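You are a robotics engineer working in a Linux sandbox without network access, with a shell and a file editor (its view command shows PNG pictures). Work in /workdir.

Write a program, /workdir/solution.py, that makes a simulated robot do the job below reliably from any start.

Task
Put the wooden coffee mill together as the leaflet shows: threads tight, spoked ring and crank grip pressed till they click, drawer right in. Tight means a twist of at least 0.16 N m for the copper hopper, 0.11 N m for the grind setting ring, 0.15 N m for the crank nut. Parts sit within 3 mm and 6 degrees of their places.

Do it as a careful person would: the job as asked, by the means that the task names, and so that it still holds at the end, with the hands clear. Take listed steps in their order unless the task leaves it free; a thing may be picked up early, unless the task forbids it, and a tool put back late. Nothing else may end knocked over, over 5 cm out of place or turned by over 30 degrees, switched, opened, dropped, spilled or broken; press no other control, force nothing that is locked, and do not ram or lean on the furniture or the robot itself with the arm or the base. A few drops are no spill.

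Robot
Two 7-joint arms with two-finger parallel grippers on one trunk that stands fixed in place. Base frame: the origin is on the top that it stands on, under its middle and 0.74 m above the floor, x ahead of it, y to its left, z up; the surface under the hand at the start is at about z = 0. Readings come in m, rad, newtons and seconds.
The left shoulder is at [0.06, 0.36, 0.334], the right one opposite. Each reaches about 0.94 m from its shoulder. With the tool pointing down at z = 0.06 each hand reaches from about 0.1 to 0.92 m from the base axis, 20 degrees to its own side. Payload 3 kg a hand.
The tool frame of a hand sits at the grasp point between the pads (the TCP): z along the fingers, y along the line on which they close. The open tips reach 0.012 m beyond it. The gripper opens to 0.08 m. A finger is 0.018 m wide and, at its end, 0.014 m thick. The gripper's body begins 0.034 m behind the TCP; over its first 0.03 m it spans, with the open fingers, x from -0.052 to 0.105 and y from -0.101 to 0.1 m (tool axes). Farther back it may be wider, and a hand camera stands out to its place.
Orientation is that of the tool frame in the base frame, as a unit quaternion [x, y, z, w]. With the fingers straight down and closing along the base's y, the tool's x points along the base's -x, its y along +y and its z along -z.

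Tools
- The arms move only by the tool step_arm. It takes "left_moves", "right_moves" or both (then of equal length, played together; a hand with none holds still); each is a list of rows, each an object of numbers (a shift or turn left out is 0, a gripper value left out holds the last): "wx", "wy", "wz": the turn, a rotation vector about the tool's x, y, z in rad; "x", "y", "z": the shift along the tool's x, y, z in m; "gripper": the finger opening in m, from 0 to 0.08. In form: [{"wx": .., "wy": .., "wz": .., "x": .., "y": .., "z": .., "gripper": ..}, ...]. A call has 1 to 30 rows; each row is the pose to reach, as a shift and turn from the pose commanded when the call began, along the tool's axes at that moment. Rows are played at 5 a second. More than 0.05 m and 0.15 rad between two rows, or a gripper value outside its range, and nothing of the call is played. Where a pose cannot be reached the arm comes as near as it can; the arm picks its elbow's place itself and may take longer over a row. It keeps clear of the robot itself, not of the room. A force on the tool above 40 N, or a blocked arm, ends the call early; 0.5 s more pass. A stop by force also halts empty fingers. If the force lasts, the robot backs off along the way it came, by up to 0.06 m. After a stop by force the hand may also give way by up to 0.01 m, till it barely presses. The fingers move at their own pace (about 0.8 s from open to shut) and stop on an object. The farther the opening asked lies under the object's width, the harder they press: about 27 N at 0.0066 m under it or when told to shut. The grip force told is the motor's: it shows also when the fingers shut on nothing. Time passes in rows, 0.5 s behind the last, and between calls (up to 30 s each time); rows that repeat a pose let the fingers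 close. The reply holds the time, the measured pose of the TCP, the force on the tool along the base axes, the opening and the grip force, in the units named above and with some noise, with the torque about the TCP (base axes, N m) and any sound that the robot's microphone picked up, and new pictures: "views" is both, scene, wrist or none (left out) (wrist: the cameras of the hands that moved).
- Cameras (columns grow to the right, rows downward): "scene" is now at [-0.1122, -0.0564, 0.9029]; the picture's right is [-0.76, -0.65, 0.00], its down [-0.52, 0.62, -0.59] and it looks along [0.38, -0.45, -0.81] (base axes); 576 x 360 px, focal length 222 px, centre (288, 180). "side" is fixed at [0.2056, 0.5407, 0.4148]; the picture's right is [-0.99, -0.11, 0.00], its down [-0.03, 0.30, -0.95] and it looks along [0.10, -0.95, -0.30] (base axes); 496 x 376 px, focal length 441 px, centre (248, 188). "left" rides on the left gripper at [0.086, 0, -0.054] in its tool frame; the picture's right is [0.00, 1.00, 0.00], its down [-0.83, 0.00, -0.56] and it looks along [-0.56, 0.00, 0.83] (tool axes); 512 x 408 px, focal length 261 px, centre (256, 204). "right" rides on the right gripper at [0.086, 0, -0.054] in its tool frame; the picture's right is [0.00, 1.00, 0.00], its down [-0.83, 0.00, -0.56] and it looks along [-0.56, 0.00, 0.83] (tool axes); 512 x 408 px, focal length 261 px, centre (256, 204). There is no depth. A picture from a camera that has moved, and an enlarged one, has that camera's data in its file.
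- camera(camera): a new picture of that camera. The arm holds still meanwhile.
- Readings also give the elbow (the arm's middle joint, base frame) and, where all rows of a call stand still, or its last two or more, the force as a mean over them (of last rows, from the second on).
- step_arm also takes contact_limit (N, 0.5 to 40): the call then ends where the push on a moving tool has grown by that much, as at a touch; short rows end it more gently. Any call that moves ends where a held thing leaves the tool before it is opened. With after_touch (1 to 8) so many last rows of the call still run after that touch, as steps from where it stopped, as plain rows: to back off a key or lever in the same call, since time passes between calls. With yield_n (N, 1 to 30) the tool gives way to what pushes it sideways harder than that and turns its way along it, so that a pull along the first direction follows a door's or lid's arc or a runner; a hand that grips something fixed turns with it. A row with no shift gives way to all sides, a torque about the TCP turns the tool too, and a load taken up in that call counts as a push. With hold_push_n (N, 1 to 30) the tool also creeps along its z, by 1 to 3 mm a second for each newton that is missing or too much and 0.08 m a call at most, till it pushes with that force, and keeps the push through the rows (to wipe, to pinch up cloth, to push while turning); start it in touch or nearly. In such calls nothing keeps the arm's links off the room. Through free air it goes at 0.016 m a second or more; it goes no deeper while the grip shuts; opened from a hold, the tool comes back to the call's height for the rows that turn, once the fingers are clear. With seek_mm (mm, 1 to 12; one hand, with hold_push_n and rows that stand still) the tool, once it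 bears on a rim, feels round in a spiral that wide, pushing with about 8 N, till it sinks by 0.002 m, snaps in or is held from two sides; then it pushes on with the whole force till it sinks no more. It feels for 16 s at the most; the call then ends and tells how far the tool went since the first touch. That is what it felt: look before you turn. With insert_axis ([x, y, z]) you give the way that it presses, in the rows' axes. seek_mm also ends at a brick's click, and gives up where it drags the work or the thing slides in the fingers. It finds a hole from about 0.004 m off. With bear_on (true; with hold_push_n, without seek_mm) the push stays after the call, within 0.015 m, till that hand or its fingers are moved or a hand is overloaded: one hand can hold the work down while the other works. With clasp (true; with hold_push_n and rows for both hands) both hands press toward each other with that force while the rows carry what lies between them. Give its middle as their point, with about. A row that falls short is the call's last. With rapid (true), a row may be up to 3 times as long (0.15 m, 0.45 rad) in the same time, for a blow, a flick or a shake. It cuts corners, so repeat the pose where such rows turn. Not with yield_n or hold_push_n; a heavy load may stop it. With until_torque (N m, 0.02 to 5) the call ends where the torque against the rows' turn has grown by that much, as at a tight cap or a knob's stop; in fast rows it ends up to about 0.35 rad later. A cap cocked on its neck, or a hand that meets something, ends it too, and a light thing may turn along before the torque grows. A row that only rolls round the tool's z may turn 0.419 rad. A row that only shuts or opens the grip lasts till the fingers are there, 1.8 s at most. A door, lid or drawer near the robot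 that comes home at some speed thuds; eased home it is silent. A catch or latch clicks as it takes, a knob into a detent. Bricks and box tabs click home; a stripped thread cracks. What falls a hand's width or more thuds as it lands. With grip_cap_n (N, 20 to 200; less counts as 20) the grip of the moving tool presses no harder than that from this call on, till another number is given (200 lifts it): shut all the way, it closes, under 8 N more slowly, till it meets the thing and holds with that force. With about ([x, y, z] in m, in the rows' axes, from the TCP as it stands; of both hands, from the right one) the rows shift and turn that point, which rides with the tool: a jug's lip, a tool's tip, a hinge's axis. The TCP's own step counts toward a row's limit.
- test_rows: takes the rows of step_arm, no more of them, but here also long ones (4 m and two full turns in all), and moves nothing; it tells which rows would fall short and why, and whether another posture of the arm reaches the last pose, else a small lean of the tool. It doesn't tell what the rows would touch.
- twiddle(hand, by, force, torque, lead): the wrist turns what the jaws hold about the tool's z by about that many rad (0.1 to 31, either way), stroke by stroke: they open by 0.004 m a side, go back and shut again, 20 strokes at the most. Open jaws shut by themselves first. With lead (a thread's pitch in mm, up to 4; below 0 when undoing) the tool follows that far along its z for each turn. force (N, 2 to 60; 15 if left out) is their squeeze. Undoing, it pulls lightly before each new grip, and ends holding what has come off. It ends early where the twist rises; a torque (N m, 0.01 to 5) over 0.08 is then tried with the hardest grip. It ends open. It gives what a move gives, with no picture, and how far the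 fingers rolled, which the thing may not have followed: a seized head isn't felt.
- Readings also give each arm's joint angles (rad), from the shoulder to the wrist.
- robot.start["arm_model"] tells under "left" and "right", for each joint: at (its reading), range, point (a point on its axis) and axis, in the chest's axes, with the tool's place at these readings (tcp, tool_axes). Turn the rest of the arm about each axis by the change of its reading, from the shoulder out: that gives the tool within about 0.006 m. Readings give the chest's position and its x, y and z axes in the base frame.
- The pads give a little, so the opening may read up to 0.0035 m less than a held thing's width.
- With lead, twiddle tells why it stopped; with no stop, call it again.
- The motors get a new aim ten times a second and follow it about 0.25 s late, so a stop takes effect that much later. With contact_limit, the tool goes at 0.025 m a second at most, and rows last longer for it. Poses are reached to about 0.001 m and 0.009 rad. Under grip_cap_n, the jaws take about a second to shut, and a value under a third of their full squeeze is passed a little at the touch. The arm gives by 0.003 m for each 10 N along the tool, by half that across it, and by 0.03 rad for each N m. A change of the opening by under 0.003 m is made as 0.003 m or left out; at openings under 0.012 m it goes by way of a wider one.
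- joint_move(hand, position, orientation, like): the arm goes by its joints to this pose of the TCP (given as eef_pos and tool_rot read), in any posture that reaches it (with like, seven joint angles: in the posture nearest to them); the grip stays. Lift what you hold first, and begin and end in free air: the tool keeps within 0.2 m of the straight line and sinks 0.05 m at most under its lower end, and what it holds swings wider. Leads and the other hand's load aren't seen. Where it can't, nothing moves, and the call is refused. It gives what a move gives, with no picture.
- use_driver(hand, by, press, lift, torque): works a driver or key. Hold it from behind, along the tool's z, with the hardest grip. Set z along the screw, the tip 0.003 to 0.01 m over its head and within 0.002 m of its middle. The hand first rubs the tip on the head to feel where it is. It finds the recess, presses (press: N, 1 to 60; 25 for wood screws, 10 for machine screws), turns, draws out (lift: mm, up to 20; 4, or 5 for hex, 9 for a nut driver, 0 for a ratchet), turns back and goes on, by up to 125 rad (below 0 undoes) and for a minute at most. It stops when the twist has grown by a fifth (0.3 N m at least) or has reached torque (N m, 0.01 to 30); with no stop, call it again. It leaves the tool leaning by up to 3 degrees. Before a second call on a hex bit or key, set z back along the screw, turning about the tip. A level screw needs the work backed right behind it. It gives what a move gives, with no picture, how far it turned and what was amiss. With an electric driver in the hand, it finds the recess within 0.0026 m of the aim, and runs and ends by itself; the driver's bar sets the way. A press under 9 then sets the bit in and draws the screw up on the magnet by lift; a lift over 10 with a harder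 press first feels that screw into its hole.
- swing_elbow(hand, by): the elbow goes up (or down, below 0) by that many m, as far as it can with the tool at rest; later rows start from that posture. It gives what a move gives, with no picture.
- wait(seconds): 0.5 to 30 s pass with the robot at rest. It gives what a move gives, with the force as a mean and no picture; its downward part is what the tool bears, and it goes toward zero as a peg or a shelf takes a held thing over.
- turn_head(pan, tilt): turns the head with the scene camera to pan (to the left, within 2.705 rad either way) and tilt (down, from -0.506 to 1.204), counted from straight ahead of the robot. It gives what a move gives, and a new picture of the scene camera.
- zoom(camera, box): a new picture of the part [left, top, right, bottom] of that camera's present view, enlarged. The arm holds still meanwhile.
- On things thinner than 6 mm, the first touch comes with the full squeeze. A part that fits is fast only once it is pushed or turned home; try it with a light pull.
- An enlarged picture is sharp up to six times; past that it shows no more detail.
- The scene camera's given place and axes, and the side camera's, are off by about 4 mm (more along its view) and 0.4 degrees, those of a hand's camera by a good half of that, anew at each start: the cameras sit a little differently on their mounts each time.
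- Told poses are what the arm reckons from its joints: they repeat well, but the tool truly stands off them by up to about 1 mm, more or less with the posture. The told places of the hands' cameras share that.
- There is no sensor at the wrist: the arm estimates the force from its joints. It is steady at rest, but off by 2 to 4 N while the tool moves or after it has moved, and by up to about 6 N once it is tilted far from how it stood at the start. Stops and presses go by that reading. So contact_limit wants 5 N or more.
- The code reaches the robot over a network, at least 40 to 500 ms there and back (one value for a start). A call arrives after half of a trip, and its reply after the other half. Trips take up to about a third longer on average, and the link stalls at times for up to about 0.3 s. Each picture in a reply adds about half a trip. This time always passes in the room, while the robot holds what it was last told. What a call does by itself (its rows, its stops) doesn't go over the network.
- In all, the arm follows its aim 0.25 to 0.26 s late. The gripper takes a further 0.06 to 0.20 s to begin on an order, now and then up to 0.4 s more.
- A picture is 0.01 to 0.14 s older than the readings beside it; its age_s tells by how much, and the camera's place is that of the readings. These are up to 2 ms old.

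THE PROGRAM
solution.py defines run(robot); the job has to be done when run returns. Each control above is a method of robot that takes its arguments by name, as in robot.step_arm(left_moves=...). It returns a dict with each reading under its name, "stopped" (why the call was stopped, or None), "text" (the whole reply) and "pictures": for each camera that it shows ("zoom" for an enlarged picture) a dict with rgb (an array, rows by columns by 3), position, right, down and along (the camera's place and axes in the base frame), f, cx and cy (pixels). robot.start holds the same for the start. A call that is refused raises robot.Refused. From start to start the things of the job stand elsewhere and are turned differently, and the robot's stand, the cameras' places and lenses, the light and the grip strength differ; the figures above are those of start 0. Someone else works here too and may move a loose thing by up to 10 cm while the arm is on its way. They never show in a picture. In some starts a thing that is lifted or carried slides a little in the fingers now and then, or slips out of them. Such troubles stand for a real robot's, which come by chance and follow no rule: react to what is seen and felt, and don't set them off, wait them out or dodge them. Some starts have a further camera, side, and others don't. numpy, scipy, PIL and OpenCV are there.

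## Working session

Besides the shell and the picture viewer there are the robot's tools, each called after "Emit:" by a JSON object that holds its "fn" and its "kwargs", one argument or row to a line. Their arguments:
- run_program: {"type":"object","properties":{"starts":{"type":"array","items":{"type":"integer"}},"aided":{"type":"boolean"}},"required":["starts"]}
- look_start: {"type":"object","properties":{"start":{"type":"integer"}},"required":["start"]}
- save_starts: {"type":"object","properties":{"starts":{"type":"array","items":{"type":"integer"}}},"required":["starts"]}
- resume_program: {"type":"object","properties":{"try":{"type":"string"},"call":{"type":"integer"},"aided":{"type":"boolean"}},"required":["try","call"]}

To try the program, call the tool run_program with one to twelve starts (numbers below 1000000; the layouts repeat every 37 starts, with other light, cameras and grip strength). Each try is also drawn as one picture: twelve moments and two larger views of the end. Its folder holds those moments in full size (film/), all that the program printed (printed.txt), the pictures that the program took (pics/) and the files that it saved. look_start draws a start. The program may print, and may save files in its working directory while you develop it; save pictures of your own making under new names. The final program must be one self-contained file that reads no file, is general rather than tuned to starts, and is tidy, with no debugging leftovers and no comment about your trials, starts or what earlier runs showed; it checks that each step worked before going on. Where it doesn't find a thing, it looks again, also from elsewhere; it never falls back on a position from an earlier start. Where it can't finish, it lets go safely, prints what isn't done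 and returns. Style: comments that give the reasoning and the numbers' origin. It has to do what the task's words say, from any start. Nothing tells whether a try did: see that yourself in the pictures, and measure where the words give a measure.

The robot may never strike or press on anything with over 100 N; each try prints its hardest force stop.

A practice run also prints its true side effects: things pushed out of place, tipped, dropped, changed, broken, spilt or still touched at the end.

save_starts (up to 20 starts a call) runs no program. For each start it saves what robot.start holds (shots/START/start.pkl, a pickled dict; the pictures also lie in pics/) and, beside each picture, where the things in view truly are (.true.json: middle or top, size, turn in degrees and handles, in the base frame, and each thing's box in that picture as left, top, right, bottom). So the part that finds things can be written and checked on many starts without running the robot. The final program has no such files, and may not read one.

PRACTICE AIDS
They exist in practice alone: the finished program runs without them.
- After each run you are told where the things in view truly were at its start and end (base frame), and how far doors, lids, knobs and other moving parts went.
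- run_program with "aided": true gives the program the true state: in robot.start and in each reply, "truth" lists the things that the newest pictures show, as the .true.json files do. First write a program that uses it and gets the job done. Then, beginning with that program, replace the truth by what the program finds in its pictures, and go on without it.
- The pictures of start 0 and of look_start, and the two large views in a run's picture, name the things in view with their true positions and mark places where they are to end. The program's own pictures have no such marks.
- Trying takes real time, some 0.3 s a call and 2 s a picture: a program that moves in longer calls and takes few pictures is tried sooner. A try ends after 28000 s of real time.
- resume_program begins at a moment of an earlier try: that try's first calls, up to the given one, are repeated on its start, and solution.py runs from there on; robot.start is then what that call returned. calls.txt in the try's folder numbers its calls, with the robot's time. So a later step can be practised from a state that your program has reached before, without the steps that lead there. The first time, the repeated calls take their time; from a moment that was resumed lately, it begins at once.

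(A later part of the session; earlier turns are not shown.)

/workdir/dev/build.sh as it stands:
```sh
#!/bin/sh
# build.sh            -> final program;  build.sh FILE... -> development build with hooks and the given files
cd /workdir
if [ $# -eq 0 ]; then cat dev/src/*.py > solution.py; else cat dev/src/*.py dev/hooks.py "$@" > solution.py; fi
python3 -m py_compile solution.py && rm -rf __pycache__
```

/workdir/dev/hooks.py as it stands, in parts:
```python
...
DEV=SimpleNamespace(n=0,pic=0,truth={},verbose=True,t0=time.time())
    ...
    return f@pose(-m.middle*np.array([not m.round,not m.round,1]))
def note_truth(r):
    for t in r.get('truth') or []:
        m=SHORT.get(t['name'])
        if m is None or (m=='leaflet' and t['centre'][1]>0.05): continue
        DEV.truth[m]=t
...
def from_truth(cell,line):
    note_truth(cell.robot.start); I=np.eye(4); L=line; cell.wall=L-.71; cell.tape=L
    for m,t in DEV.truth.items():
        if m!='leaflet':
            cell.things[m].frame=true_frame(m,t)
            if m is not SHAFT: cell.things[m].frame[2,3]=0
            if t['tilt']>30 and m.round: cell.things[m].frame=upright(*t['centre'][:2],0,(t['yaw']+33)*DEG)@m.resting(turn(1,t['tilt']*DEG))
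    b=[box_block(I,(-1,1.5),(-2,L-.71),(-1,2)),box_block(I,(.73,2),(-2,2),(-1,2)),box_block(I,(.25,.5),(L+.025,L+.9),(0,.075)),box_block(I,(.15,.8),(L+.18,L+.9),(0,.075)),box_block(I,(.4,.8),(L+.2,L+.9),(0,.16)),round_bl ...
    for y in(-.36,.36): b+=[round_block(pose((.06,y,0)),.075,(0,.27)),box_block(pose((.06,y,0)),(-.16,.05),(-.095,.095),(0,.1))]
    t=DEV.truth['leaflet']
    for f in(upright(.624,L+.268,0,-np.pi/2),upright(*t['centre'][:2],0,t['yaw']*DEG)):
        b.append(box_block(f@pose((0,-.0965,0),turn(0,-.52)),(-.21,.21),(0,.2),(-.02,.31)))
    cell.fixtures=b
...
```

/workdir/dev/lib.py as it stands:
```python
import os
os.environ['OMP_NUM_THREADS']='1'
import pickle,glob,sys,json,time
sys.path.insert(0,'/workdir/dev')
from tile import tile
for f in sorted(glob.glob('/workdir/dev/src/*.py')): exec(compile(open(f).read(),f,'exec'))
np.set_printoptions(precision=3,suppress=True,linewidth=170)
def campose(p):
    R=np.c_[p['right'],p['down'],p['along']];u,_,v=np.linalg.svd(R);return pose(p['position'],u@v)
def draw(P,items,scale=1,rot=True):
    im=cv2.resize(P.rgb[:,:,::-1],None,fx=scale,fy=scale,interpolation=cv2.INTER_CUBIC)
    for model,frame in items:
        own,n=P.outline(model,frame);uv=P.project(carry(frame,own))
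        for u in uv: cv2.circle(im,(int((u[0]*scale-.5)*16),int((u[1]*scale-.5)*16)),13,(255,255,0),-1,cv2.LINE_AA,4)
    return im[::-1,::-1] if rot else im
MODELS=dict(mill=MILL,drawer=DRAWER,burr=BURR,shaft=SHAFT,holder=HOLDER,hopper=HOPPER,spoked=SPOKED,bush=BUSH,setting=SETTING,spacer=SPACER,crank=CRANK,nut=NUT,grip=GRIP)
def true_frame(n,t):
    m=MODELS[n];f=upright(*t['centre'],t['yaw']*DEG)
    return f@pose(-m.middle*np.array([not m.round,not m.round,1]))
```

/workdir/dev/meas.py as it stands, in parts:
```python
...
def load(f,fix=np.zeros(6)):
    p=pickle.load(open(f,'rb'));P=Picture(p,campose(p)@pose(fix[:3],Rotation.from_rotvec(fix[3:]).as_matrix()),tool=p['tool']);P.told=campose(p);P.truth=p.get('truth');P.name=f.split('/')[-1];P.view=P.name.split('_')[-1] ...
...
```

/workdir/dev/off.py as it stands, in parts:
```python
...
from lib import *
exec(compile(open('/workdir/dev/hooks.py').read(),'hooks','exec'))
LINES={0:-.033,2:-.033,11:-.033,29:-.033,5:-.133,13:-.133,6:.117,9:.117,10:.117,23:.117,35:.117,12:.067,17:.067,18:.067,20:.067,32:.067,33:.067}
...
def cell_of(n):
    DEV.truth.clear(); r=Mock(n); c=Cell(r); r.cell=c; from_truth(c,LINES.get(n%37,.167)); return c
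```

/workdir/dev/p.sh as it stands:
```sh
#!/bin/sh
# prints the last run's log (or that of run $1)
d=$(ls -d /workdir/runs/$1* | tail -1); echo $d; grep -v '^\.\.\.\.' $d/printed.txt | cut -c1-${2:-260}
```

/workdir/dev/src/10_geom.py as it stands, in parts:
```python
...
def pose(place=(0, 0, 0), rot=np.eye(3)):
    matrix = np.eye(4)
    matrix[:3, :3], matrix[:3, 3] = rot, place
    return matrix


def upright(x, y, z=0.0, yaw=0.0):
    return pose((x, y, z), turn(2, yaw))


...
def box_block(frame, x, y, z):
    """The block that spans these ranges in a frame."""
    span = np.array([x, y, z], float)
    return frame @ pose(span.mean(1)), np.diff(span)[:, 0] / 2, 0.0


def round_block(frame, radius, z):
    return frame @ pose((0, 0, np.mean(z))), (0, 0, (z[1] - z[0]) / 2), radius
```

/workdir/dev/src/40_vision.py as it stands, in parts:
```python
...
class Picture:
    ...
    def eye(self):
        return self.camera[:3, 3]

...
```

View /workdir/dev/o.png

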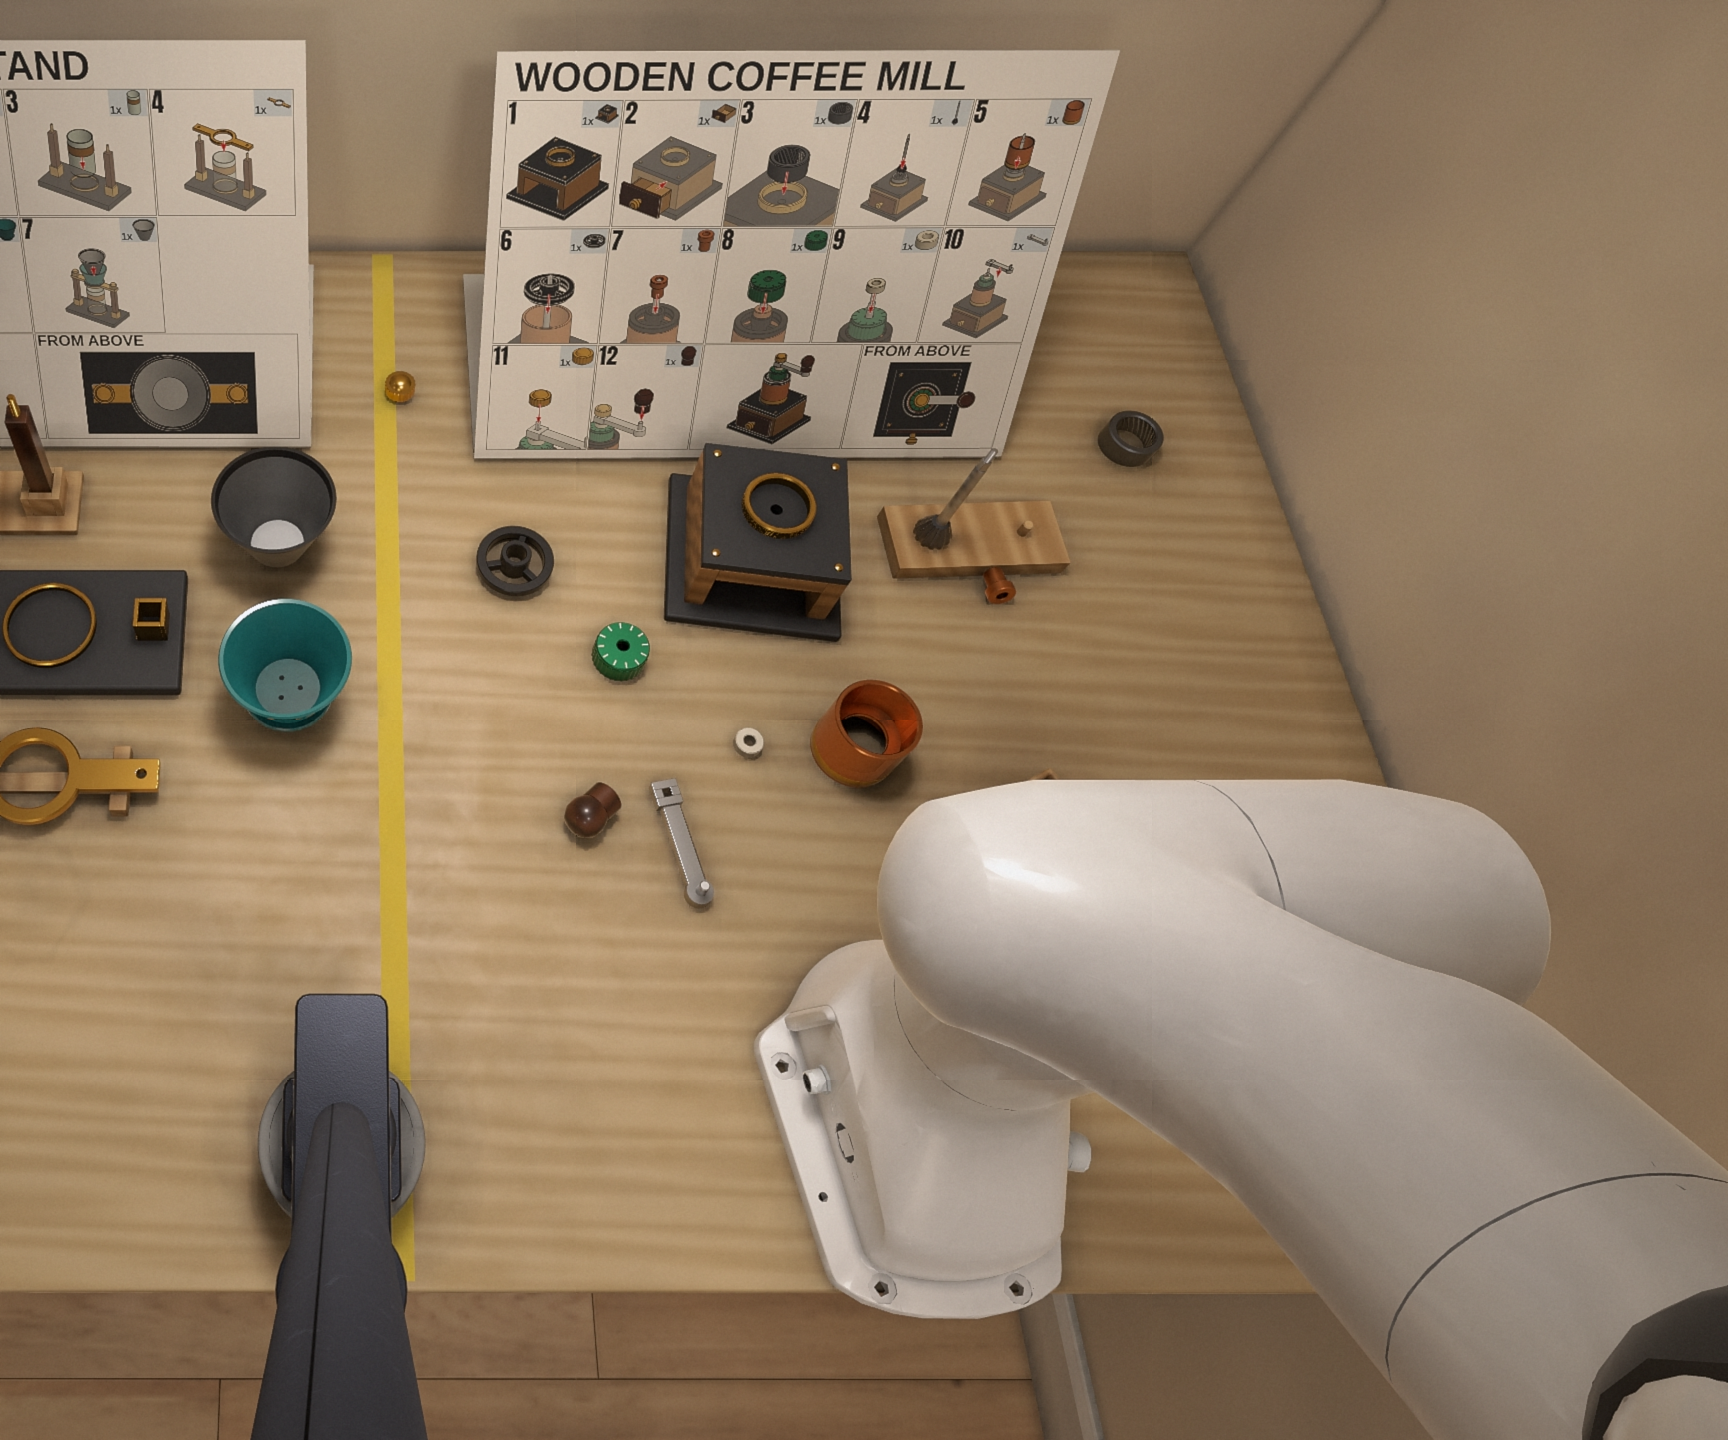

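View /workdir/dev/o2.png

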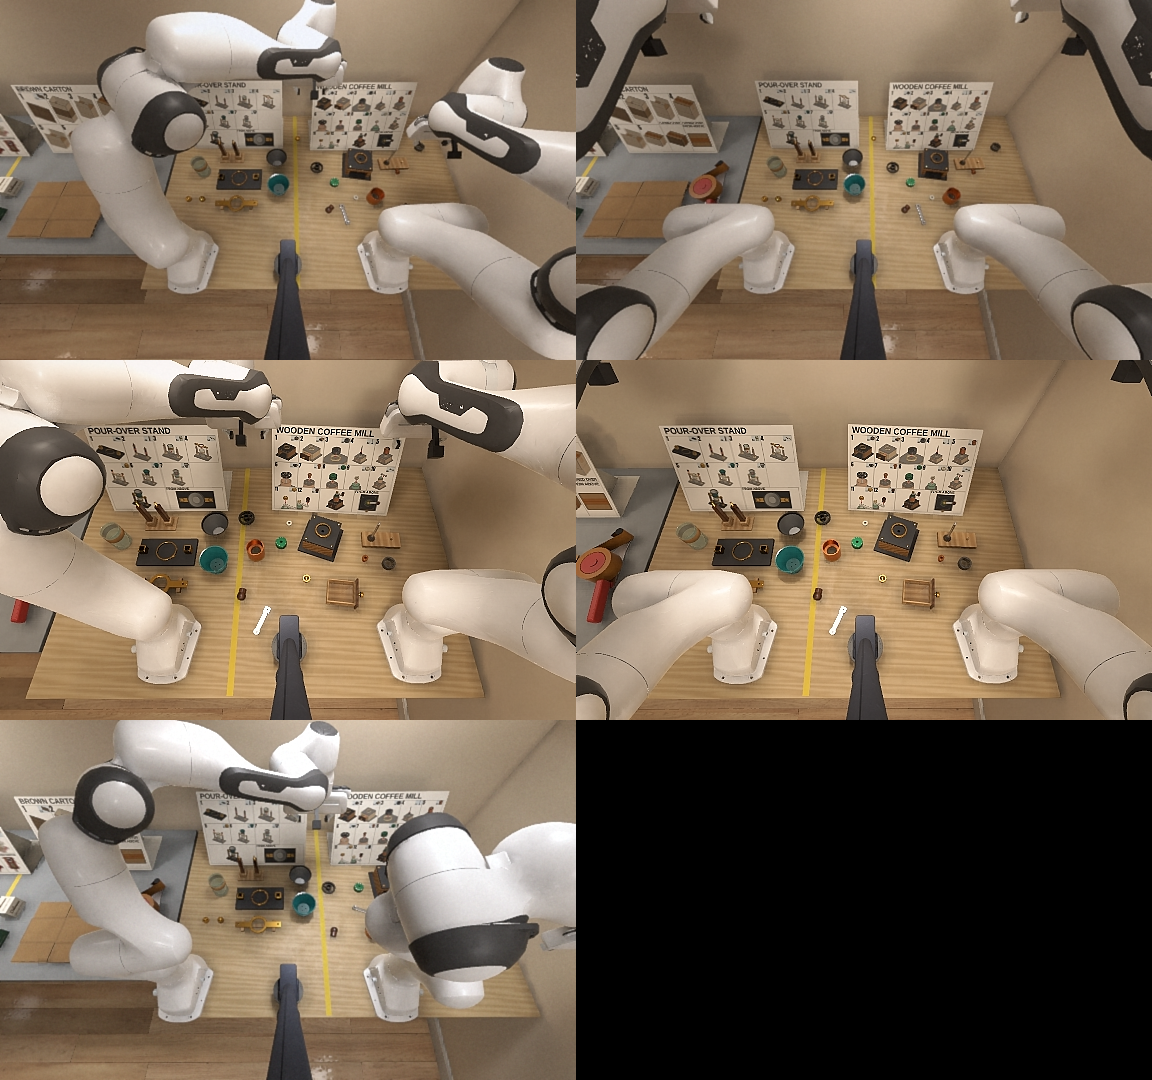

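```bash
cd /workdir; python3 - <<'E'
import json,glob
for n in range(37):
    T=[t for f in glob.glob(f'shots/{n}/pics/*.true.json') for t in json.load(open(f))['things']]
    mf=[t['centre'][:2] for t in T if t['name']=='mesh filter'][:1]
    lf=[(t['centre'][:2],t['yaw']) for t in T if t['name']=='leaflet' and t['centre'][1]<.05][:1]
    print(n,mf,lf,end=' | ')
E
python3 - <<'E'
import re
s=open('/workdir/dev/hooks.py').read()
s=s.replace("def note_truth(r):\n    for t in r.get('truth') or []:\n","def note_truth(r):\n    for t in r.get('truth') or []:\n        if t['name']=='mesh filter': DEV.filter=t['centre']\n")
s=s.replace("I=np.eye(4); L=line;","fx,fy=getattr(DEV,'filter',(.44,line+.083))[:2]; I=pose((fx-.44,0,0)); L=fy-.083;")
s=s.replace("round_block(I,.055,(0,.2)),box_block(I,(-.2,.02),(-.05,.05),(0,1))","round_block(np.eye(4),.055,(0,.2)),box_block(np.eye(4),(-.2,.02),(-.05,.05),(0,1))")
s=s.replace("upright(.624,L+.268","upright(.184+fx,L+.268")
open('/workdir/dev/hooks.py','w').write(s)
s=open('/workdir/dev/off.py').read()
s=s.replace("DEV.truth.clear(); r=Mock","DEV.truth.clear(); DEV.__dict__.pop('filter',None); r=Mock")
open('/workdir/dev/off.py','w').write(s)
E
dev/build.sh dev/x9.py; mkdir -p /tmp/feas; cd dev; (nohup nice python3 feas.py $(seq 0 36) > /tmp/feas/all.txt 2>&1 &)
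```

```text
0 [[0.44, 0.05]] [([0.614, -0.315], -90.0)] | 1 [[0.44, 0.25]] [([0.61, -0.173], -85.0)] | 2 [[0.44, 0.05]] [([0.622, -0.29], -89.0)] | 3 [[0.44, 0.25]] [([0.614, -0.078], -89.0)] | 4 [[0.44, 0.25]] [([0.616, -0.134], -92.0)] | 5 [[0.44, -0.05]] [([0.624, -0.42], -90.0)] | 6 [[0.44, 0.2]] [([0.622, -0.179], -90.0)] | 7 [] [([0.624, -0.12], -90.0)] | 8 [[0.44, 0.25]] [([0.624, -0.12], -90.0)] | 9 [[0.44, 0.2]] [([0.618, -0.156], -90.0)] | 10 [[0.44, 0.2]] [([0.599, -0.178], -87.0)] | 11 [[0.44, 0.05]] [([0.621, -0.336], -89.0)] | 12 [[0.44, 0.15]] [([0.623, -0.213], -91.0)] | 13 [[0.44, -0.05]] [] | 14 [[0.44, 0.25]] [([0.613, -0.178], -92.0)] | 15 [[0.44, 0.25]] [([0.624, -0.12], -90.0)] | 16 [[0.44, 0.25]] [([0.624, -0.12], -90.0)] | 17 [[0.44, 0.15]] [([0.627, -0.239], -90.0)] | 18 [[0.44, 0.15]] [([0.624, -0.22], -90.0)] | 19 [[0.44, 0.25]] [([0.624, -0.12], -90.0)] | 20 [[0.44, 0.15]] [([0.624, -0.22], -90.0)] | 21 [[0.44, 0.25]] [([0.624, -0.12], -90.0)] | 22 [[0.44, 0.25]] [([0.624, -0.12], -90.0)] | 23 [[0.44, 0.2]] [([0.618, -0.136], -90.0)] | 24 [[0.44, 0.25]] [([0.605, -0.146], -92.0)] | 25 [[0.44, 0.25]] [([0.598, -0.048], -92.0)] | 26 [[0.39, 0.25]] [([0.564, -0.154], -94.0)] | 27 [[0.44, 0.25]] [([0.621, -0.131], -89.0)] | 28 [[0.44, 0.25]] [([0.597, -0.073], -90.0)] | 29 [[0.44, 0.05]] [([0.624, -0.32], -90.0)] | 30 [[0.44, 0.25]] [([0.612, -0.132], -88.0)] | 31 [[0.44, 0.25]] [([0.606, -0.121], -87.0)] | 32 [[0.44, 0.15]] [([0.589, -0.176], -90.0)] | 33 [[0.44, 0.15]] [([0.621, -0.194], -91.0)] | 34 [[0.44, 0.25]] [([0.627, -0.1], -90.0)] | 35 [[0.44, 0.2]] [([0.619, -0.2], -92.0)] | 36 [[0.44, 0.25]] [([0.613, -0.146], -92.0)] | 
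```

Emit:
{"fn": "run_program", "kwargs": {
  "starts": [3,8,21,28],
  "aided": true
}}

```text
start 3: the program ran to its end; ended at 1028 s after 458 calls; force stops 0; side effects: mill crank is still touched; picture: runs/034_start3/film.png
truly, at the start (base frame, m): wooden coffee mill middle [0.423, -0.133, 0.04], turned -91.0 degrees; grounds drawer middle [0.288, -0.41, 0.022], turned 168.0 degrees; ring burr middle [0.102, -0.19, 0.01], turned -41.0 degrees; burr shaft middle [0.431, -0.3, 0.066], turned -89.0 degrees; bronze bush middle [0.262, -0.236, 0.012], turned -160.0 degrees; crank spacer middle [0.317, -0.221, 0.004], turned -138.0 degrees; mill crank middle [0.252, 0.01, 0.012], turned 62.0 degrees; copper hopper middle [0.218, -0.117, 0.028], turned 55.0 degrees; spoked bearing ring middle [0.418, 0.107, 0.01], turned -141.0 degrees; grind setting ring middle [0.299, -0.097, 0.01], turned -91.0 degrees; crank nut middle [0.395, -0.01, 0.009], turned 109.0 degrees; crank grip middle [0.326, 0.115, 0.014], turned -128.0 degrees; shaft holder middle [0.432, -0.335, 0.014], turned -89.0 degrees; leaflet middle [0.614, -0.078, 0.133], turned -89.0 degrees; mesh filter middle [0.44, 0.25, 0.032], turned -90.0 degrees; teal dripper middle [0.31, 0.239, 0.033], turned -90.0 degrees
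truly, at the end (base frame, m): wooden coffee mill middle [0.426, -0.135, 0.04], turned -95.0 degrees; grounds drawer middle [0.405, -0.132, 0.032], turned -95.0 degrees; ring burr middle [0.426, -0.134, 0.08], turned 165.0 degrees; burr shaft middle [0.426, -0.135, 0.121], turned -100.0 degrees; bronze bush middle [0.426, -0.135, 0.138], turned -111.0 degrees; crank spacer middle [0.427, -0.135, 0.158], turned 106.0 degrees; mill crank middle [0.397, -0.12, 0.206], turned 155.0 degrees; copper hopper middle [0.426, -0.135, 0.097], turned 54.0 degrees; spoked bearing ring middle [0.426, -0.135, 0.131], turned 129.0 degrees; grind setting ring middle [0.426, -0.135, 0.143], turned -110.0 degrees; crank nut middle [0.395, -0.01, 0.009], turned 109.0 degrees; crank grip middle [0.326, 0.115, 0.014], turned -128.0 degrees; leaflet middle [0.614, -0.078, 0.133], turned -89.0 degrees; shaft holder middle [0.431, -0.335, 0.014], turned -89.0 degrees; mesh filter middle [0.44, 0.25, 0.032], turned -90.0 degrees; teal dripper middle [0.31, 0.239, 0.033], turned -90.0 degrees
{'contact_limit': 7.0} [ 429.3 -137.2  197. ] F [-0.5, -1.9, 0.4] T [-0.03, 0.06, 0.17] w 17.8 | stopped in row 4 (right hand): touch
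[446] step_arm r {'contact_limit': 7.0} [ 431.3 -134.2  197.2] F [-1.9, -2.4, -1.9] T [0.05, -0.21, 0.37] w 17.8 | stopped in row 9 (right hand): touch
[447] step_arm r {'contact_limit': 7.0} [ 431.6 -134.2  197.2] F [-3.6, -0.3, -2.2] T [-0.21, -0.33, 0.15] w 17.8 | stopped in row 6 (right hand): touch
[448] TROUBLE the crank does not go down to its place
[451]   truth crank ([0.397, -0.12, 0.206], 155.0, 0, [0.195, 0.218])
Traceback (most recent call last):
  File "solution.py", line 2103, in lower_on
    a=_lo(s,t); say('  landed',t,s.foot(a)*1e3); return a
  File "solution.py", line 1746, in lower_on
    raise Trouble(f"the {thing} does not go down to its place")
<run_path>.Trouble: the crank does not go down to its place
[452] end [('body', -95.0, 0, 0.0), ('hopper', 54.0, 0, 0.07), ('ring', 129.0, 0, 0.121), ('ring', -110.0, 0, 0.133), ('shaft', -100.0, 0, 0.058), ('crank', 155.0, 0, 0.195), ('nut', 109.0, 0, 0.0), ('grip', -128.0, 84, -0.008)]
........................................................................................................................................................................................................................................................................................................................................................................................................................................................................................................................................................................................................................................................................................................................................................................................................................................................................................................................................................................................................................................................................................................................................................................................................................................................................................................................................................................................................................................................

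start 8: the program ran to its end; ended at 290 s after 176 calls; force stops 0; side effects: mill ring is still touched; picture: runs/034_start8/film.png
truly, at the start (base frame, m): wooden coffee mill middle [0.419, -0.117, 0.04], turned -86.0 degrees; grounds drawer middle [0.246, -0.372, 0.022], turned 53.0 degrees; ring burr middle [0.27, -0.203, 0.01], turned -18.0 degrees; burr shaft middle [0.457, -0.237, 0.066], turned -95.0 degrees; crank spacer middle [0.23, 0.072, 0.004], turned -58.0 degrees; mill crank middle [0.228, 0.003, 0.012], turned 163.0 degrees; copper hopper middle [0.48, 0.011, 0.028], turned 89.0 degrees; spoked bearing ring middle [0.455, 0.115, 0.01], turned -80.0 degrees; grind setting ring middle [0.384, 0.002, 0.01], turned 77.0 degrees; crank nut middle [0.248, -0.139, 0.009], turned 110.0 degrees; crank grip middle [0.294, 0.088, 0.014], turned 117.0 degrees; shaft holder middle [0.454, -0.272, 0.014], turned -95.0 degrees; leaflet middle [0.624, -0.12, 0.133], turned -90.0 degrees; leaflet middle [0.624, 0.435, 0.133], turned -90.0 degrees; mesh filter middle [0.44, 0.25, 0.032], turned -90.0 degrees; walnut post middle [0.475, 0.43, 0.074], turned -90.0 degrees
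truly, at the end (base frame, m): wooden coffee mill middle [0.43, -0.116, 0.04], turned -84.0 degrees; grounds drawer middle [0.349, -0.125, 0.03], turned -84.0 degrees; ring burr middle [0.429, -0.119, 0.102], turned 116.0 degrees; burr shaft middle [0.457, -0.237, 0.066], turned -95.0 degrees; bronze bush middle [0.385, -0.239, 0.012], turned -55.0 degrees; crank spacer middle [0.23, 0.072, 0.004], turned -58.0 degrees; mill crank middle [0.228, 0.003, 0.012], turned 163.0 degrees; copper hopper middle [0.48, 0.011, 0.028], turned 89.0 degrees; spoked bearing ring middle [0.455, 0.115, 0.01], turned -80.0 degrees; grind setting ring middle [0.384, 0.002, 0.01], turned 77.0 degrees; crank nut middle [0.378, 0.072, 0.009], turned 120.0 degrees; crank grip middle [0.294, 0.088, 0.014], turned 117.0 degrees; shaft holder middle [0.454, -0.272, 0.014], turned -95.0 degrees; leaflet middle [0.624, -0.12, 0.133], turned -90.0 degrees; mesh filter middle [0.44, 0.25, 0.032], turned -90.0 degrees; teal dripper middle [0.31, 0.239, 0.033], turned -90.0 degrees
arm l {'contact_limit': 7.0} [ 426.9 -120.4  102.6] F [-1.0, 0.1, 1.6] T [-0.11, -0.1, 0.04] w 41.4 | stopped in row 6 (left hand): touch
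[167] step_arm l {'contact_limit': 7.0} [ 430.1 -116.9  100.8] F [-1.7, 1.0, 1.2] T [-0.07, -0.2, 0.11] w 41.4 | stopped in row 9 (left hand): touch
[168] step_arm l {'contact_limit': 7.0} [ 430.2 -116.7  100.5] F [-1.6, 1.1, 2.0] T [-0.14, -0.19, 0.11] w 41.4 | stopped in row 5 (left hand): touch
[169] TROUBLE the ring burr does not go down to its place
[172]   truth ring burr ([0.429, -0.119, 0.102], 116.0, 1, [0.091, 0.112])
Traceback (most recent call last):
  File "solution.py", line 2103, in lower_on
    a=_lo(s,t); say('  landed',t,s.foot(a)*1e3); return a
  File "solution.py", line 1746, in lower_on
    raise Trouble(f"the {thing} does not go down to its place")
<run_path>.Trouble: the ring burr does not go down to its place
[173] end [('body', -84.0, 0, 0.0), ('hopper', 89.0, 0, 0.0), ('ring', -80.0, 0, 0.0), ('ring', 77.0, 0, 0.0), ('shaft', -95.0, 0, 0.004), ('crank', 163.0, 0, 0.0), ('nut', 120.0, 0, 0.0), ('grip', 117.0, 84, -0.008)]
........................................................................................................................................................................................................................................................................................................................................................................................................................................................................................................................................................................................................................................................................................................................................................................................................................................................................................................................................................................................................................................................................................................................................................................................................................................................................................................................................................................................................................................................

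start 21: the program ran to its end; ended at 1561 s after 616 calls; force stops 0; side effects: none; picture: runs/034_start21/film.png
truly, at the start (base frame, m): wooden coffee mill middle [0.391, -0.104, 0.04], turned -88.0 degrees; grounds drawer middle [0.22, -0.406, 0.022], turned 132.0 degrees; ring burr middle [0.316, -0.246, 0.01], turned 23.0 degrees; burr shaft middle [0.464, -0.285, 0.066], turned -93.0 degrees; bronze bush middle [0.209, -0.095, 0.012], turned 47.0 degrees; crank spacer middle [0.421, -0.219, 0.004], turned -179.0 degrees; mill crank middle [0.203, 0.037, 0.012], turned -33.0 degrees; copper hopper middle [0.432, 0.01, 0.028], turned -88.0 degrees; spoked bearing ring middle [0.447, 0.141, 0.01], turned -65.0 degrees; grind setting ring middle [0.328, 0.038, 0.01], turned -80.0 degrees; crank nut middle [0.494, 0.052, 0.009], turned 176.0 degrees; crank grip middle [0.218, 0.162, 0.014], turned -6.0 degrees; leaflet middle [0.624, -0.12, 0.133], turned -90.0 degrees; mesh filter middle [0.44, 0.25, 0.032], turned -90.0 degrees; shaft holder middle [0.463, -0.32, 0.014], turned -93.0 degrees; teal dripper middle [0.31, 0.239, 0.033], turned -90.0 degrees
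truly, at the end (base frame, m): wooden coffee mill middle [0.391, -0.101, 0.04], turned -91.0 degrees; grounds drawer middle [0.37, -0.1, 0.032], turned -91.0 degrees; ring burr middle [0.39, -0.101, 0.08], turned 129.0 degrees; burr shaft middle [0.391, -0.101, 0.121], turned -13.0 degrees; bronze bush middle [0.391, -0.101, 0.136], turned -116.0 degrees; crank spacer middle [0.391, -0.102, 0.156], turned 157.0 degrees; mill crank middle [0.39, -0.138, 0.172], turned -92.0 degrees; copper hopper middle [0.391, -0.101, 0.097], turned -43.0 degrees; spoked bearing ring middle [0.391, -0.101, 0.13], turned 136.0 degrees; grind setting ring middle [0.391, -0.101, 0.142], turned 65.0 degrees; crank nut middle [0.391, -0.102, 0.181], turned -31.0 degrees; crank grip middle [0.388, -0.174, 0.189], turned 50.0 degrees; leaflet middle [0.624, -0.12, 0.133], turned -90.0 degrees; shaft holder middle [0.462, -0.32, 0.014], turned -93.0 degrees; teal dripper middle [0.31, 0.239, 0.033], turned -90.0 degrees; mesh filter middle [0.44, 0.25, 0.032], turned -90.0 degrees
4.0, 13.6] T [-0.12, 0.01, 0.05] w 14.4
[591] popped [('body', -91.0, 0, 0.0), ('hopper', -43.0, 0, 0.07), ('ring', 136.0, 0, 0.121), ('ring', 64.0, 0, 0.133), ('shaft', -14.0, 1, 0.058), ('crank', -93.0, 1, 0.161), ('nut', -32.0, 1, 0.172), ('grip', 50.0, 1, 0.171)]
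[594]   fit096 mill at [391.81 -99.73   0.2 ] yaw -90.8 tilt 0.0 share 0.83
[597] step_arm l {'contact_limit': 7.0} [391.9 -99.7 165.5] F [0.2, -0.1, -0.4] T [0.09, 0.09, 0.05] w 31.0 | stopped in row 19 (left hand): touch
[598] step_arm l {'contact_limit': 7.0} [392.  -99.7 165.5] F [0.8, 0.1, 0.1] T [0.08, 0.19, 0.0] w 31.0 | stopped in row 5 (left hand): touch
Traceback (most recent call last):
  File "solution.py", line 1832, in press_ring
    self.press(arm)
    ~~~~~~~~~~^^^^^
  File "solution.py", line 1808, in press
    raise Trouble("no click was heard")
<run_path>.Trouble: no click was heard
[608] end [('body', -91.0, 0, 0.0), ('hopper', -43.0, 0, 0.07), ('ring', 136.0, 0, 0.12), ('ring', 65.0, 0, 0.132), ('shaft', -13.0, 1, 0.058), ('crank', -92.0, 1, 0.16), ('nut', -31.0, 1, 0.171), ('grip', 50.0, 1, 0.17)]
........................................................................................................................................................................................................................................................................................................................................................................................................................................................................................................................................................................................................................................................................................................................................................................................................................................................................................................................................................................................................................................................................................................................................................................................................................................................................................................................................................................................................................................................

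start 28: the program ran to its end; ended at 292 s after 168 calls; force stops 0; side effects: mill ring is still touched; picture: runs/034_start28/film.png
truly, at the start (base frame, m): wooden coffee mill middle [0.389, -0.117, 0.04], turned -92.0 degrees; grounds drawer middle [0.299, -0.287, 0.022], turned -100.0 degrees; ring burr middle [0.253, -0.184, 0.01], turned 140.0 degrees; burr shaft middle [0.444, -0.232, 0.066], turned -89.0 degrees; bronze bush middle [0.307, -0.417, 0.012], turned 88.0 degrees; crank spacer middle [0.11, 0.08, 0.004], turned -22.0 degrees; mill crank middle [0.198, -0.007, 0.012], turned 30.0 degrees; copper hopper middle [0.157, -0.104, 0.028], turned 7.0 degrees; spoked bearing ring middle [0.426, 0.055, 0.01], turned -6.0 degrees; grind setting ring middle [0.264, -0.1, 0.01], turned -58.0 degrees; crank nut middle [0.082, -0.009, 0.009], turned -53.0 degrees; crank grip middle [0.316, 0.097, 0.014], turned 60.0 degrees; leaflet middle [0.597, -0.073, 0.133], turned -90.0 degrees; shaft holder middle [0.444, -0.267, 0.014], turned -89.0 degrees; mesh filter middle [0.44, 0.25, 0.032], turned -90.0 degrees
truly, at the end (base frame, m): wooden coffee mill middle [0.392, -0.117, 0.04], turned -92.0 degrees; grounds drawer middle [0.371, -0.115, 0.032], turned -92.0 degrees; ring burr middle [0.39, -0.114, 0.102], turned -66.0 degrees; burr shaft middle [0.444, -0.232, 0.066], turned -89.0 degrees; bronze bush middle [0.307, -0.417, 0.012], turned 88.0 degrees; crank spacer middle [0.11, 0.08, 0.004], turned -22.0 degrees; mill crank middle [0.198, -0.007, 0.012], turned 30.0 degrees; copper hopper middle [0.157, -0.104, 0.028], turned 7.0 degrees; spoked bearing ring middle [0.426, 0.055, 0.01], turned -6.0 degrees; grind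 setting ring middle [0.316, 0.017, 0.01], turned 40.0 degrees; crank nut middle [0.082, -0.009, 0.009], turned -53.0 degrees; crank grip middle [0.316, 0.097, 0.014], turned 60.0 degrees; shaft holder middle [0.444, -0.267, 0.014], turned -89.0 degrees; leaflet middle [0.597, -0.073, 0.133], turned -90.0 degrees; teal dripper middle [0.31, 0.239, 0.033], turned -90.0 degrees; mesh filter middle [0.44, 0.25, 0.032], turned -90.0 degrees
] step_arm l {'contact_limit': 7.0} [ 389.3 -111.7  100.5] F [-0.4, -2.0, 1.8] T [0.23, 0.1, -0.07] w 40.8 | stopped in row 6 (left hand): touch
[160] step_arm l {'contact_limit': 7.0} [ 389.3 -112.8   99.9] F [1.3, 0.4, 0.2] T [0.08, 0.09, -0.04] w 40.8 | stopped in row 9 (left hand): touch
[161] step_arm l {'contact_limit': 7.0} [ 389.4 -112.9   99.8] F [2.5, 0.2, 0.4] T [0.14, 0.12, -0.03] w 40.8 | stopped in row 7 (left hand): touch
[162] TROUBLE the ring burr does not go down to its place
[165]   truth ring burr ([0.39, -0.114, 0.102], -66.0, 10, [0.087, 0.116])
Traceback (most recent call last):
  File "solution.py", line 2103, in lower_on
    a=_lo(s,t); say('  landed',t,s.foot(a)*1e3); return a
  File "solution.py", line 1746, in lower_on
    raise Trouble(f"the {thing} does not go down to its place")
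<run_path>.Trouble: the ring burr does not go down to its place
[166] end [('body', -92.0, 0, 0.0), ('hopper', 7.0, 0, 0.0), ('ring', -6.0, 0, 0.0), ('ring', 40.0, 0, 0.0), ('shaft', -89.0, 0, 0.004), ('crank', 30.0, 0, 0.0), ('nut', -53.0, 0, 0.0), ('grip', 60.0, 84, -0.008)]
........................................................................................................................................................................................................................................................................................................................................................................................................................................................................................................................................................................................................................................................................................................................................................................................................................................................................................................................................................................................................................................................................................................................................................................................................................................................................................................................................................................................................................................................
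```

```bash
cd /workdir; dev/p.sh 034_start8 200 | head -60
```

```text
/workdir/runs/034_start8
[8]   fit001 mill body at [ 417.71 -117.8    -0.46] yaw -85.6 tilt 0.0 share 0.92
[10]   fit002 mill body at [ 421.01 -118.08   -0.4 ] yaw -85.6 tilt 0.0 share 0.92
[12]   fit003 mill body at [ 418.97 -120.96   -0.78] yaw -85.7 tilt 0.0 share 0.91
[12] calibrated left [-0.61  0.39 -1.27] [-3.16 -5.75 -2.76] mill [ 419.16 -119.03   -0.27] -85.68231589714537
[21]   fit004 mill body at [ 417.94 -117.48   -1.41] yaw -85.9 tilt 0.0 share 0.96
[23]   fit005 mill body at [ 419.18 -117.37   -1.21] yaw -85.9 tilt 0.0 share 0.93
[25]   fit006 mill body at [ 418.8  -116.33   -1.25] yaw -86.0 tilt 0.0 share 0.93
[25] calibrated right [-2.4  -1.85 -2.41] [-0.08  0.53  6.39] mill [ 418.57 -116.99   -1.36] -86.0191547019497
[25] ===== drawer
[25] plan drawer left cost 7.6+4.1 w4 pitch 15 in way ['crank nut'] uses [('l', 4.1), ('l', 4.2), ('l', 4.2)] 4.7s
[25]   move crank nut left cost 1.2+1.2 w24 pitch 0 in way [] [ 0.25 -0.14] -> [0.38 0.08] 4.9s
[32]   fit007 crank nut at [ 247.71 -141.52    0.29] yaw 110.0 tilt 0.0 share 0.86
[38]   fit008 in hand moved [-8.03 -0.03  3.31] [-1.36 -2.14  0.3 ] [0.62, 0.81, 0.8, 0.83]
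[43]   fit009 crank nut at [377.53  69.6    0.37] yaw 120.0 tilt 0.0 share 0.85
[43] plan drawer left cost 5.5+1.5 w4 pitch 15 in way [] uses [('l', 1.5), ('l', 1.8), ('l', 2.3)] 2.9s
[46]   fit010 mill at [ 419.42 -118.9    -0.2 ] yaw -85.7 tilt 0.0 share 0.91
[49]   fit011 drawer at [ 245.75 -373.09   -0.37] yaw 53.4 tilt 0.0 share 0.84
[51] step_arm l {'contact_limit': 7.0} [ 281.8 -355.8   39.6] F [-0.4, 0.3, -0.3] T [-0.05, 0.0, 0.14] w 18.2 | stopped in row 5 (left hand): touch
[58]   fit012 in hand moved [ 3.17 -0.01  5.6 ] [-0.47  6.09 -0.01] [0.71, 0.78, 0.75, 0.77]
[61] step_arm l {'contact_limit': 7.0} [ 298.9 -163.5   50.8] F [0.3, -0.1, 0.4] T [0.09, -0.03, 0.03] w 3.4 | stopped in row 3 (left hand): touch
[63] step_arm l {'contact_limit': 7.0} [ 335.1 -160.8   49.5] F [-3.3, 0.8, 0.6] T [-0.05, -0.41, 0.04] w 3.4 | stopped in row 20 (left hand): touch
[69]   fit013 mill at [ 430.53 -117.8    -0.33] yaw -83.7 tilt 0.0 share 0.82
[72] step_arm l {'contact_limit': 7.0} [ 295.  -132.1   44.7] F [-2.2, 0.7, 2.3] T [-0.14, -0.28, 0.14] w 0.0 | stopped in row 8 (left hand): touch
[73] step_arm l {'contact_limit': 7.0} [ 295.5 -132.5   44.6] F [-1.4, 1.0, 2.3] T [-0.16, -0.18, 0.15] w 0.0 | stopped in row 5 (left hand): touch
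[74] step_arm l {'contact_limit': 7.0} [ 296.  -131.8   45.2] F [-1.5, 0.3, 1.5] T [-0.04, -0.12, 0.13] w 0.0 | stopped in row 2 (left hand): touch
[75] step_arm l {'contact_limit': 7.0} [ 297.  -131.8   45.4] F [-0.8, 0.3, 1.5] T [-0.04, -0.2, 0.09] w 0.0 | stopped in row 5 (left hand): touch
[76] step_arm l {'contact_limit': 7.0} [ 299.6 -131.8   45.5] F [0.0, 0.0, 2.2] T [0.01, -0.12, 0.09] w 0.0 | stopped in row 7 (left hand): touch
[77] step_arm l {'contact_limit': 7.0} [ 299.6 -131.8   45.5] F [0.1, 0.4, 0.8] T [-0.03, -0.11, 0.09] w 0.0 | stopped in row 5 (left hand): touch
[79] ===== ring burr
[79] plan ring burr left cost 2.2+1.3 w42 pitch 0 in way [] uses [('l', 1.3), ('r', 1.4)] 0.9s
[82]   fit014 ring burr at [ 270.41 -204.95    0.05] yaw -18.0 tilt 0.0 share 0.92
[89]   fit015 in hand moved [ 0.35 -1.28  0.11] [1.33 0.41 0.02] [0.84, 0.76, 0.72, 0.72]
[90]   fit016 mill at [ 429.9  -118.21   -0.01] yaw -83.8 tilt 0.0 share 0.91
[90]   guide [0. 0. 0.]
[92] step_arm l {'contact_limit': 7.0} [ 428.8 -118.6  102.8] F [0.0, -0.8, 0.7] T [0.11, -0.15, 0.13] w 41.4 | stopped in row 10 (left hand): touch
[93] step_arm l {'contact_limit': 7.0} [ 428.8 -118.6  102.8] F [0.5, -0.2, 0.5] T [0.05, -0.11, 0.14] w 41.4 | stopped in row 3 (left hand): touch
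[95] step_arm l {'contact_limit': 7.0} [ 430.2 -118.7  102.4] F [-0.9, 0.4, 0.6] T [0.02, -0.18, 0.14] w 41.4 | stopped in row 8 (left hand): touch
[96] step_arm l {'contact_limit': 7.0} [ 430.1 -118.6  102.4] F [-0.7, 0.9, 1.4] T [-0.04, -0.17, 0.13] w 41.4 | stopped in row 5 (left hand): touch
[98]   fit017 in hand moved [ 0.68 -0.1  -0.14] [-0.89  1.25  0.03] [0.91, 0.91, 0.91, 0.73]
[99]   fit018 mill at [ 430.14 -118.14    0.11] yaw -83.8 tilt 0.0 share 0.91
[99]   guide [0. 0. 0.]
[101] step_arm l {'contact_limit': 7.0} [ 429.  -119.4  102.7] F [-0.4, -0.8, 2.2] T [0.06, -0.18, -0.01] w 41.4 | stopped in row 11 (left hand): touch
[102] step_arm l {'contact_limit': 7.0} [ 428.9 -117.9  102.8] F [0.4, -1.7, 3.1] T [0.17, -0.06, -0.03] w 41.4 | stopped in row 4 (left hand): touch
[104] step_arm l {'contact_limit': 7.0} [ 428.7 -118.   102.6] F [-0.2, -1.3, 2.2] T [0.15, -0.05, -0.01] w 41.4 | stopped in row 8 (left hand): touch
[105] step_arm l {'contact_limit': 7.0} [ 428.8 -117.9  102.6] F [-0.8, -0.7, 2.0] T [0.1, -0.09, -0.02] w 41.4 | stopped in row 6 (left hand): touch
[107] step_arm l {'contact_limit': 7.0} [ 429.4 -119.8  102.7] F [-1.3, 1.6, 2.0] T [-0.2, -0.18, -0.04] w 41.4 | stopped in row 9 (left hand): touch
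[108] step_arm l {'contact_limit': 7.0} [ 429.4 -119.8  102.7] F [-1.2, 1.4, 1.9] T [-0.19, -0.14, -0.02] w 41.4 | stopped in row 5 (left hand): touch
[110]   fit019 in hand moved [ 0.26  0.02 -0.13] [-0.21  0.47  0.01] [0.9, 0.9, 0.9, 0.75]
[111]   fit020 mill at [ 429.97 -118.09   -0.02] yaw -83.8 tilt 0.0 share 0.89
[111]   guide [0. 0. 0.]
[113] step_arm l {'contact_limit': 7.0} [ 428.9 -118.1  102.7] F [-0.8, 0.5, 1.3] T [-0.07, -0.21, 0.13] w 41.4 | stopped in row 10 (left hand): touch
[114] step_arm l {'contact_limit': 7.0} [ 429.1 -117.8  102.5] F [-0.5, 1.4, 0.7] T [-0.06, -0.17, 0.12] w 41.4 | stopped in row 6 (left hand): touch
[116] step_arm l {'contact_limit': 7.0} [ 428.2 -119.8  102.8] F [-0.8, 0.9, 0.5] T [-0.08, -0.09, 0.07] w 41.4 | stopped in row 8 (left hand): touch
[117] step_arm l {'contact_limit': 7.0} [ 428.3 -119.8  102.8] F [-0.8, 1.0, 0.7] T [-0.07, -0.12, 0.06] w 41.4 | stopped in row 7 (left hand): touch
[119] step_arm l {'contact_limit': 7.0} [ 429.4 -117.2  101.8] F [-1.3, 0.7, 1.6] T [-0.06, -0.16, -0.02] w 41.4 | stopped in row 8 (left hand): touch
[120] step_arm l {'contact_limit': 7.0} [ 429.6 -117.2  101.7] F [-0.9, 2.7, 2.7] T [-0.02, -0.19, -0.03] w 41.4 | stopped in row 6 (left hand): touch
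[122] step_arm l {'contact_limit': 7.0} [ 427.2 -118.1  102.6] F [-0.2, -0.5, 1.0] T [0.03, -0.09, -0.09] w 41.4 | stopped in row 8 (left hand): touch
[123] step_arm l {'contact_limit': 7.0} [ 427.2 -118.1  102.6] F [-0.5, -0.4, 1.3] T [0.02, -0.14, -0.07] w 41.4 | stopped in row 5 (left hand): touch
[125] step_arm l {'contact_limit': 7.0} [ 430.1 -120.5  102.4] F [-0.8, 0.4, 0.0] T [0.02, -0.13, 0.0] w 41.4 | stopped in row 9 (left hand): touch
```

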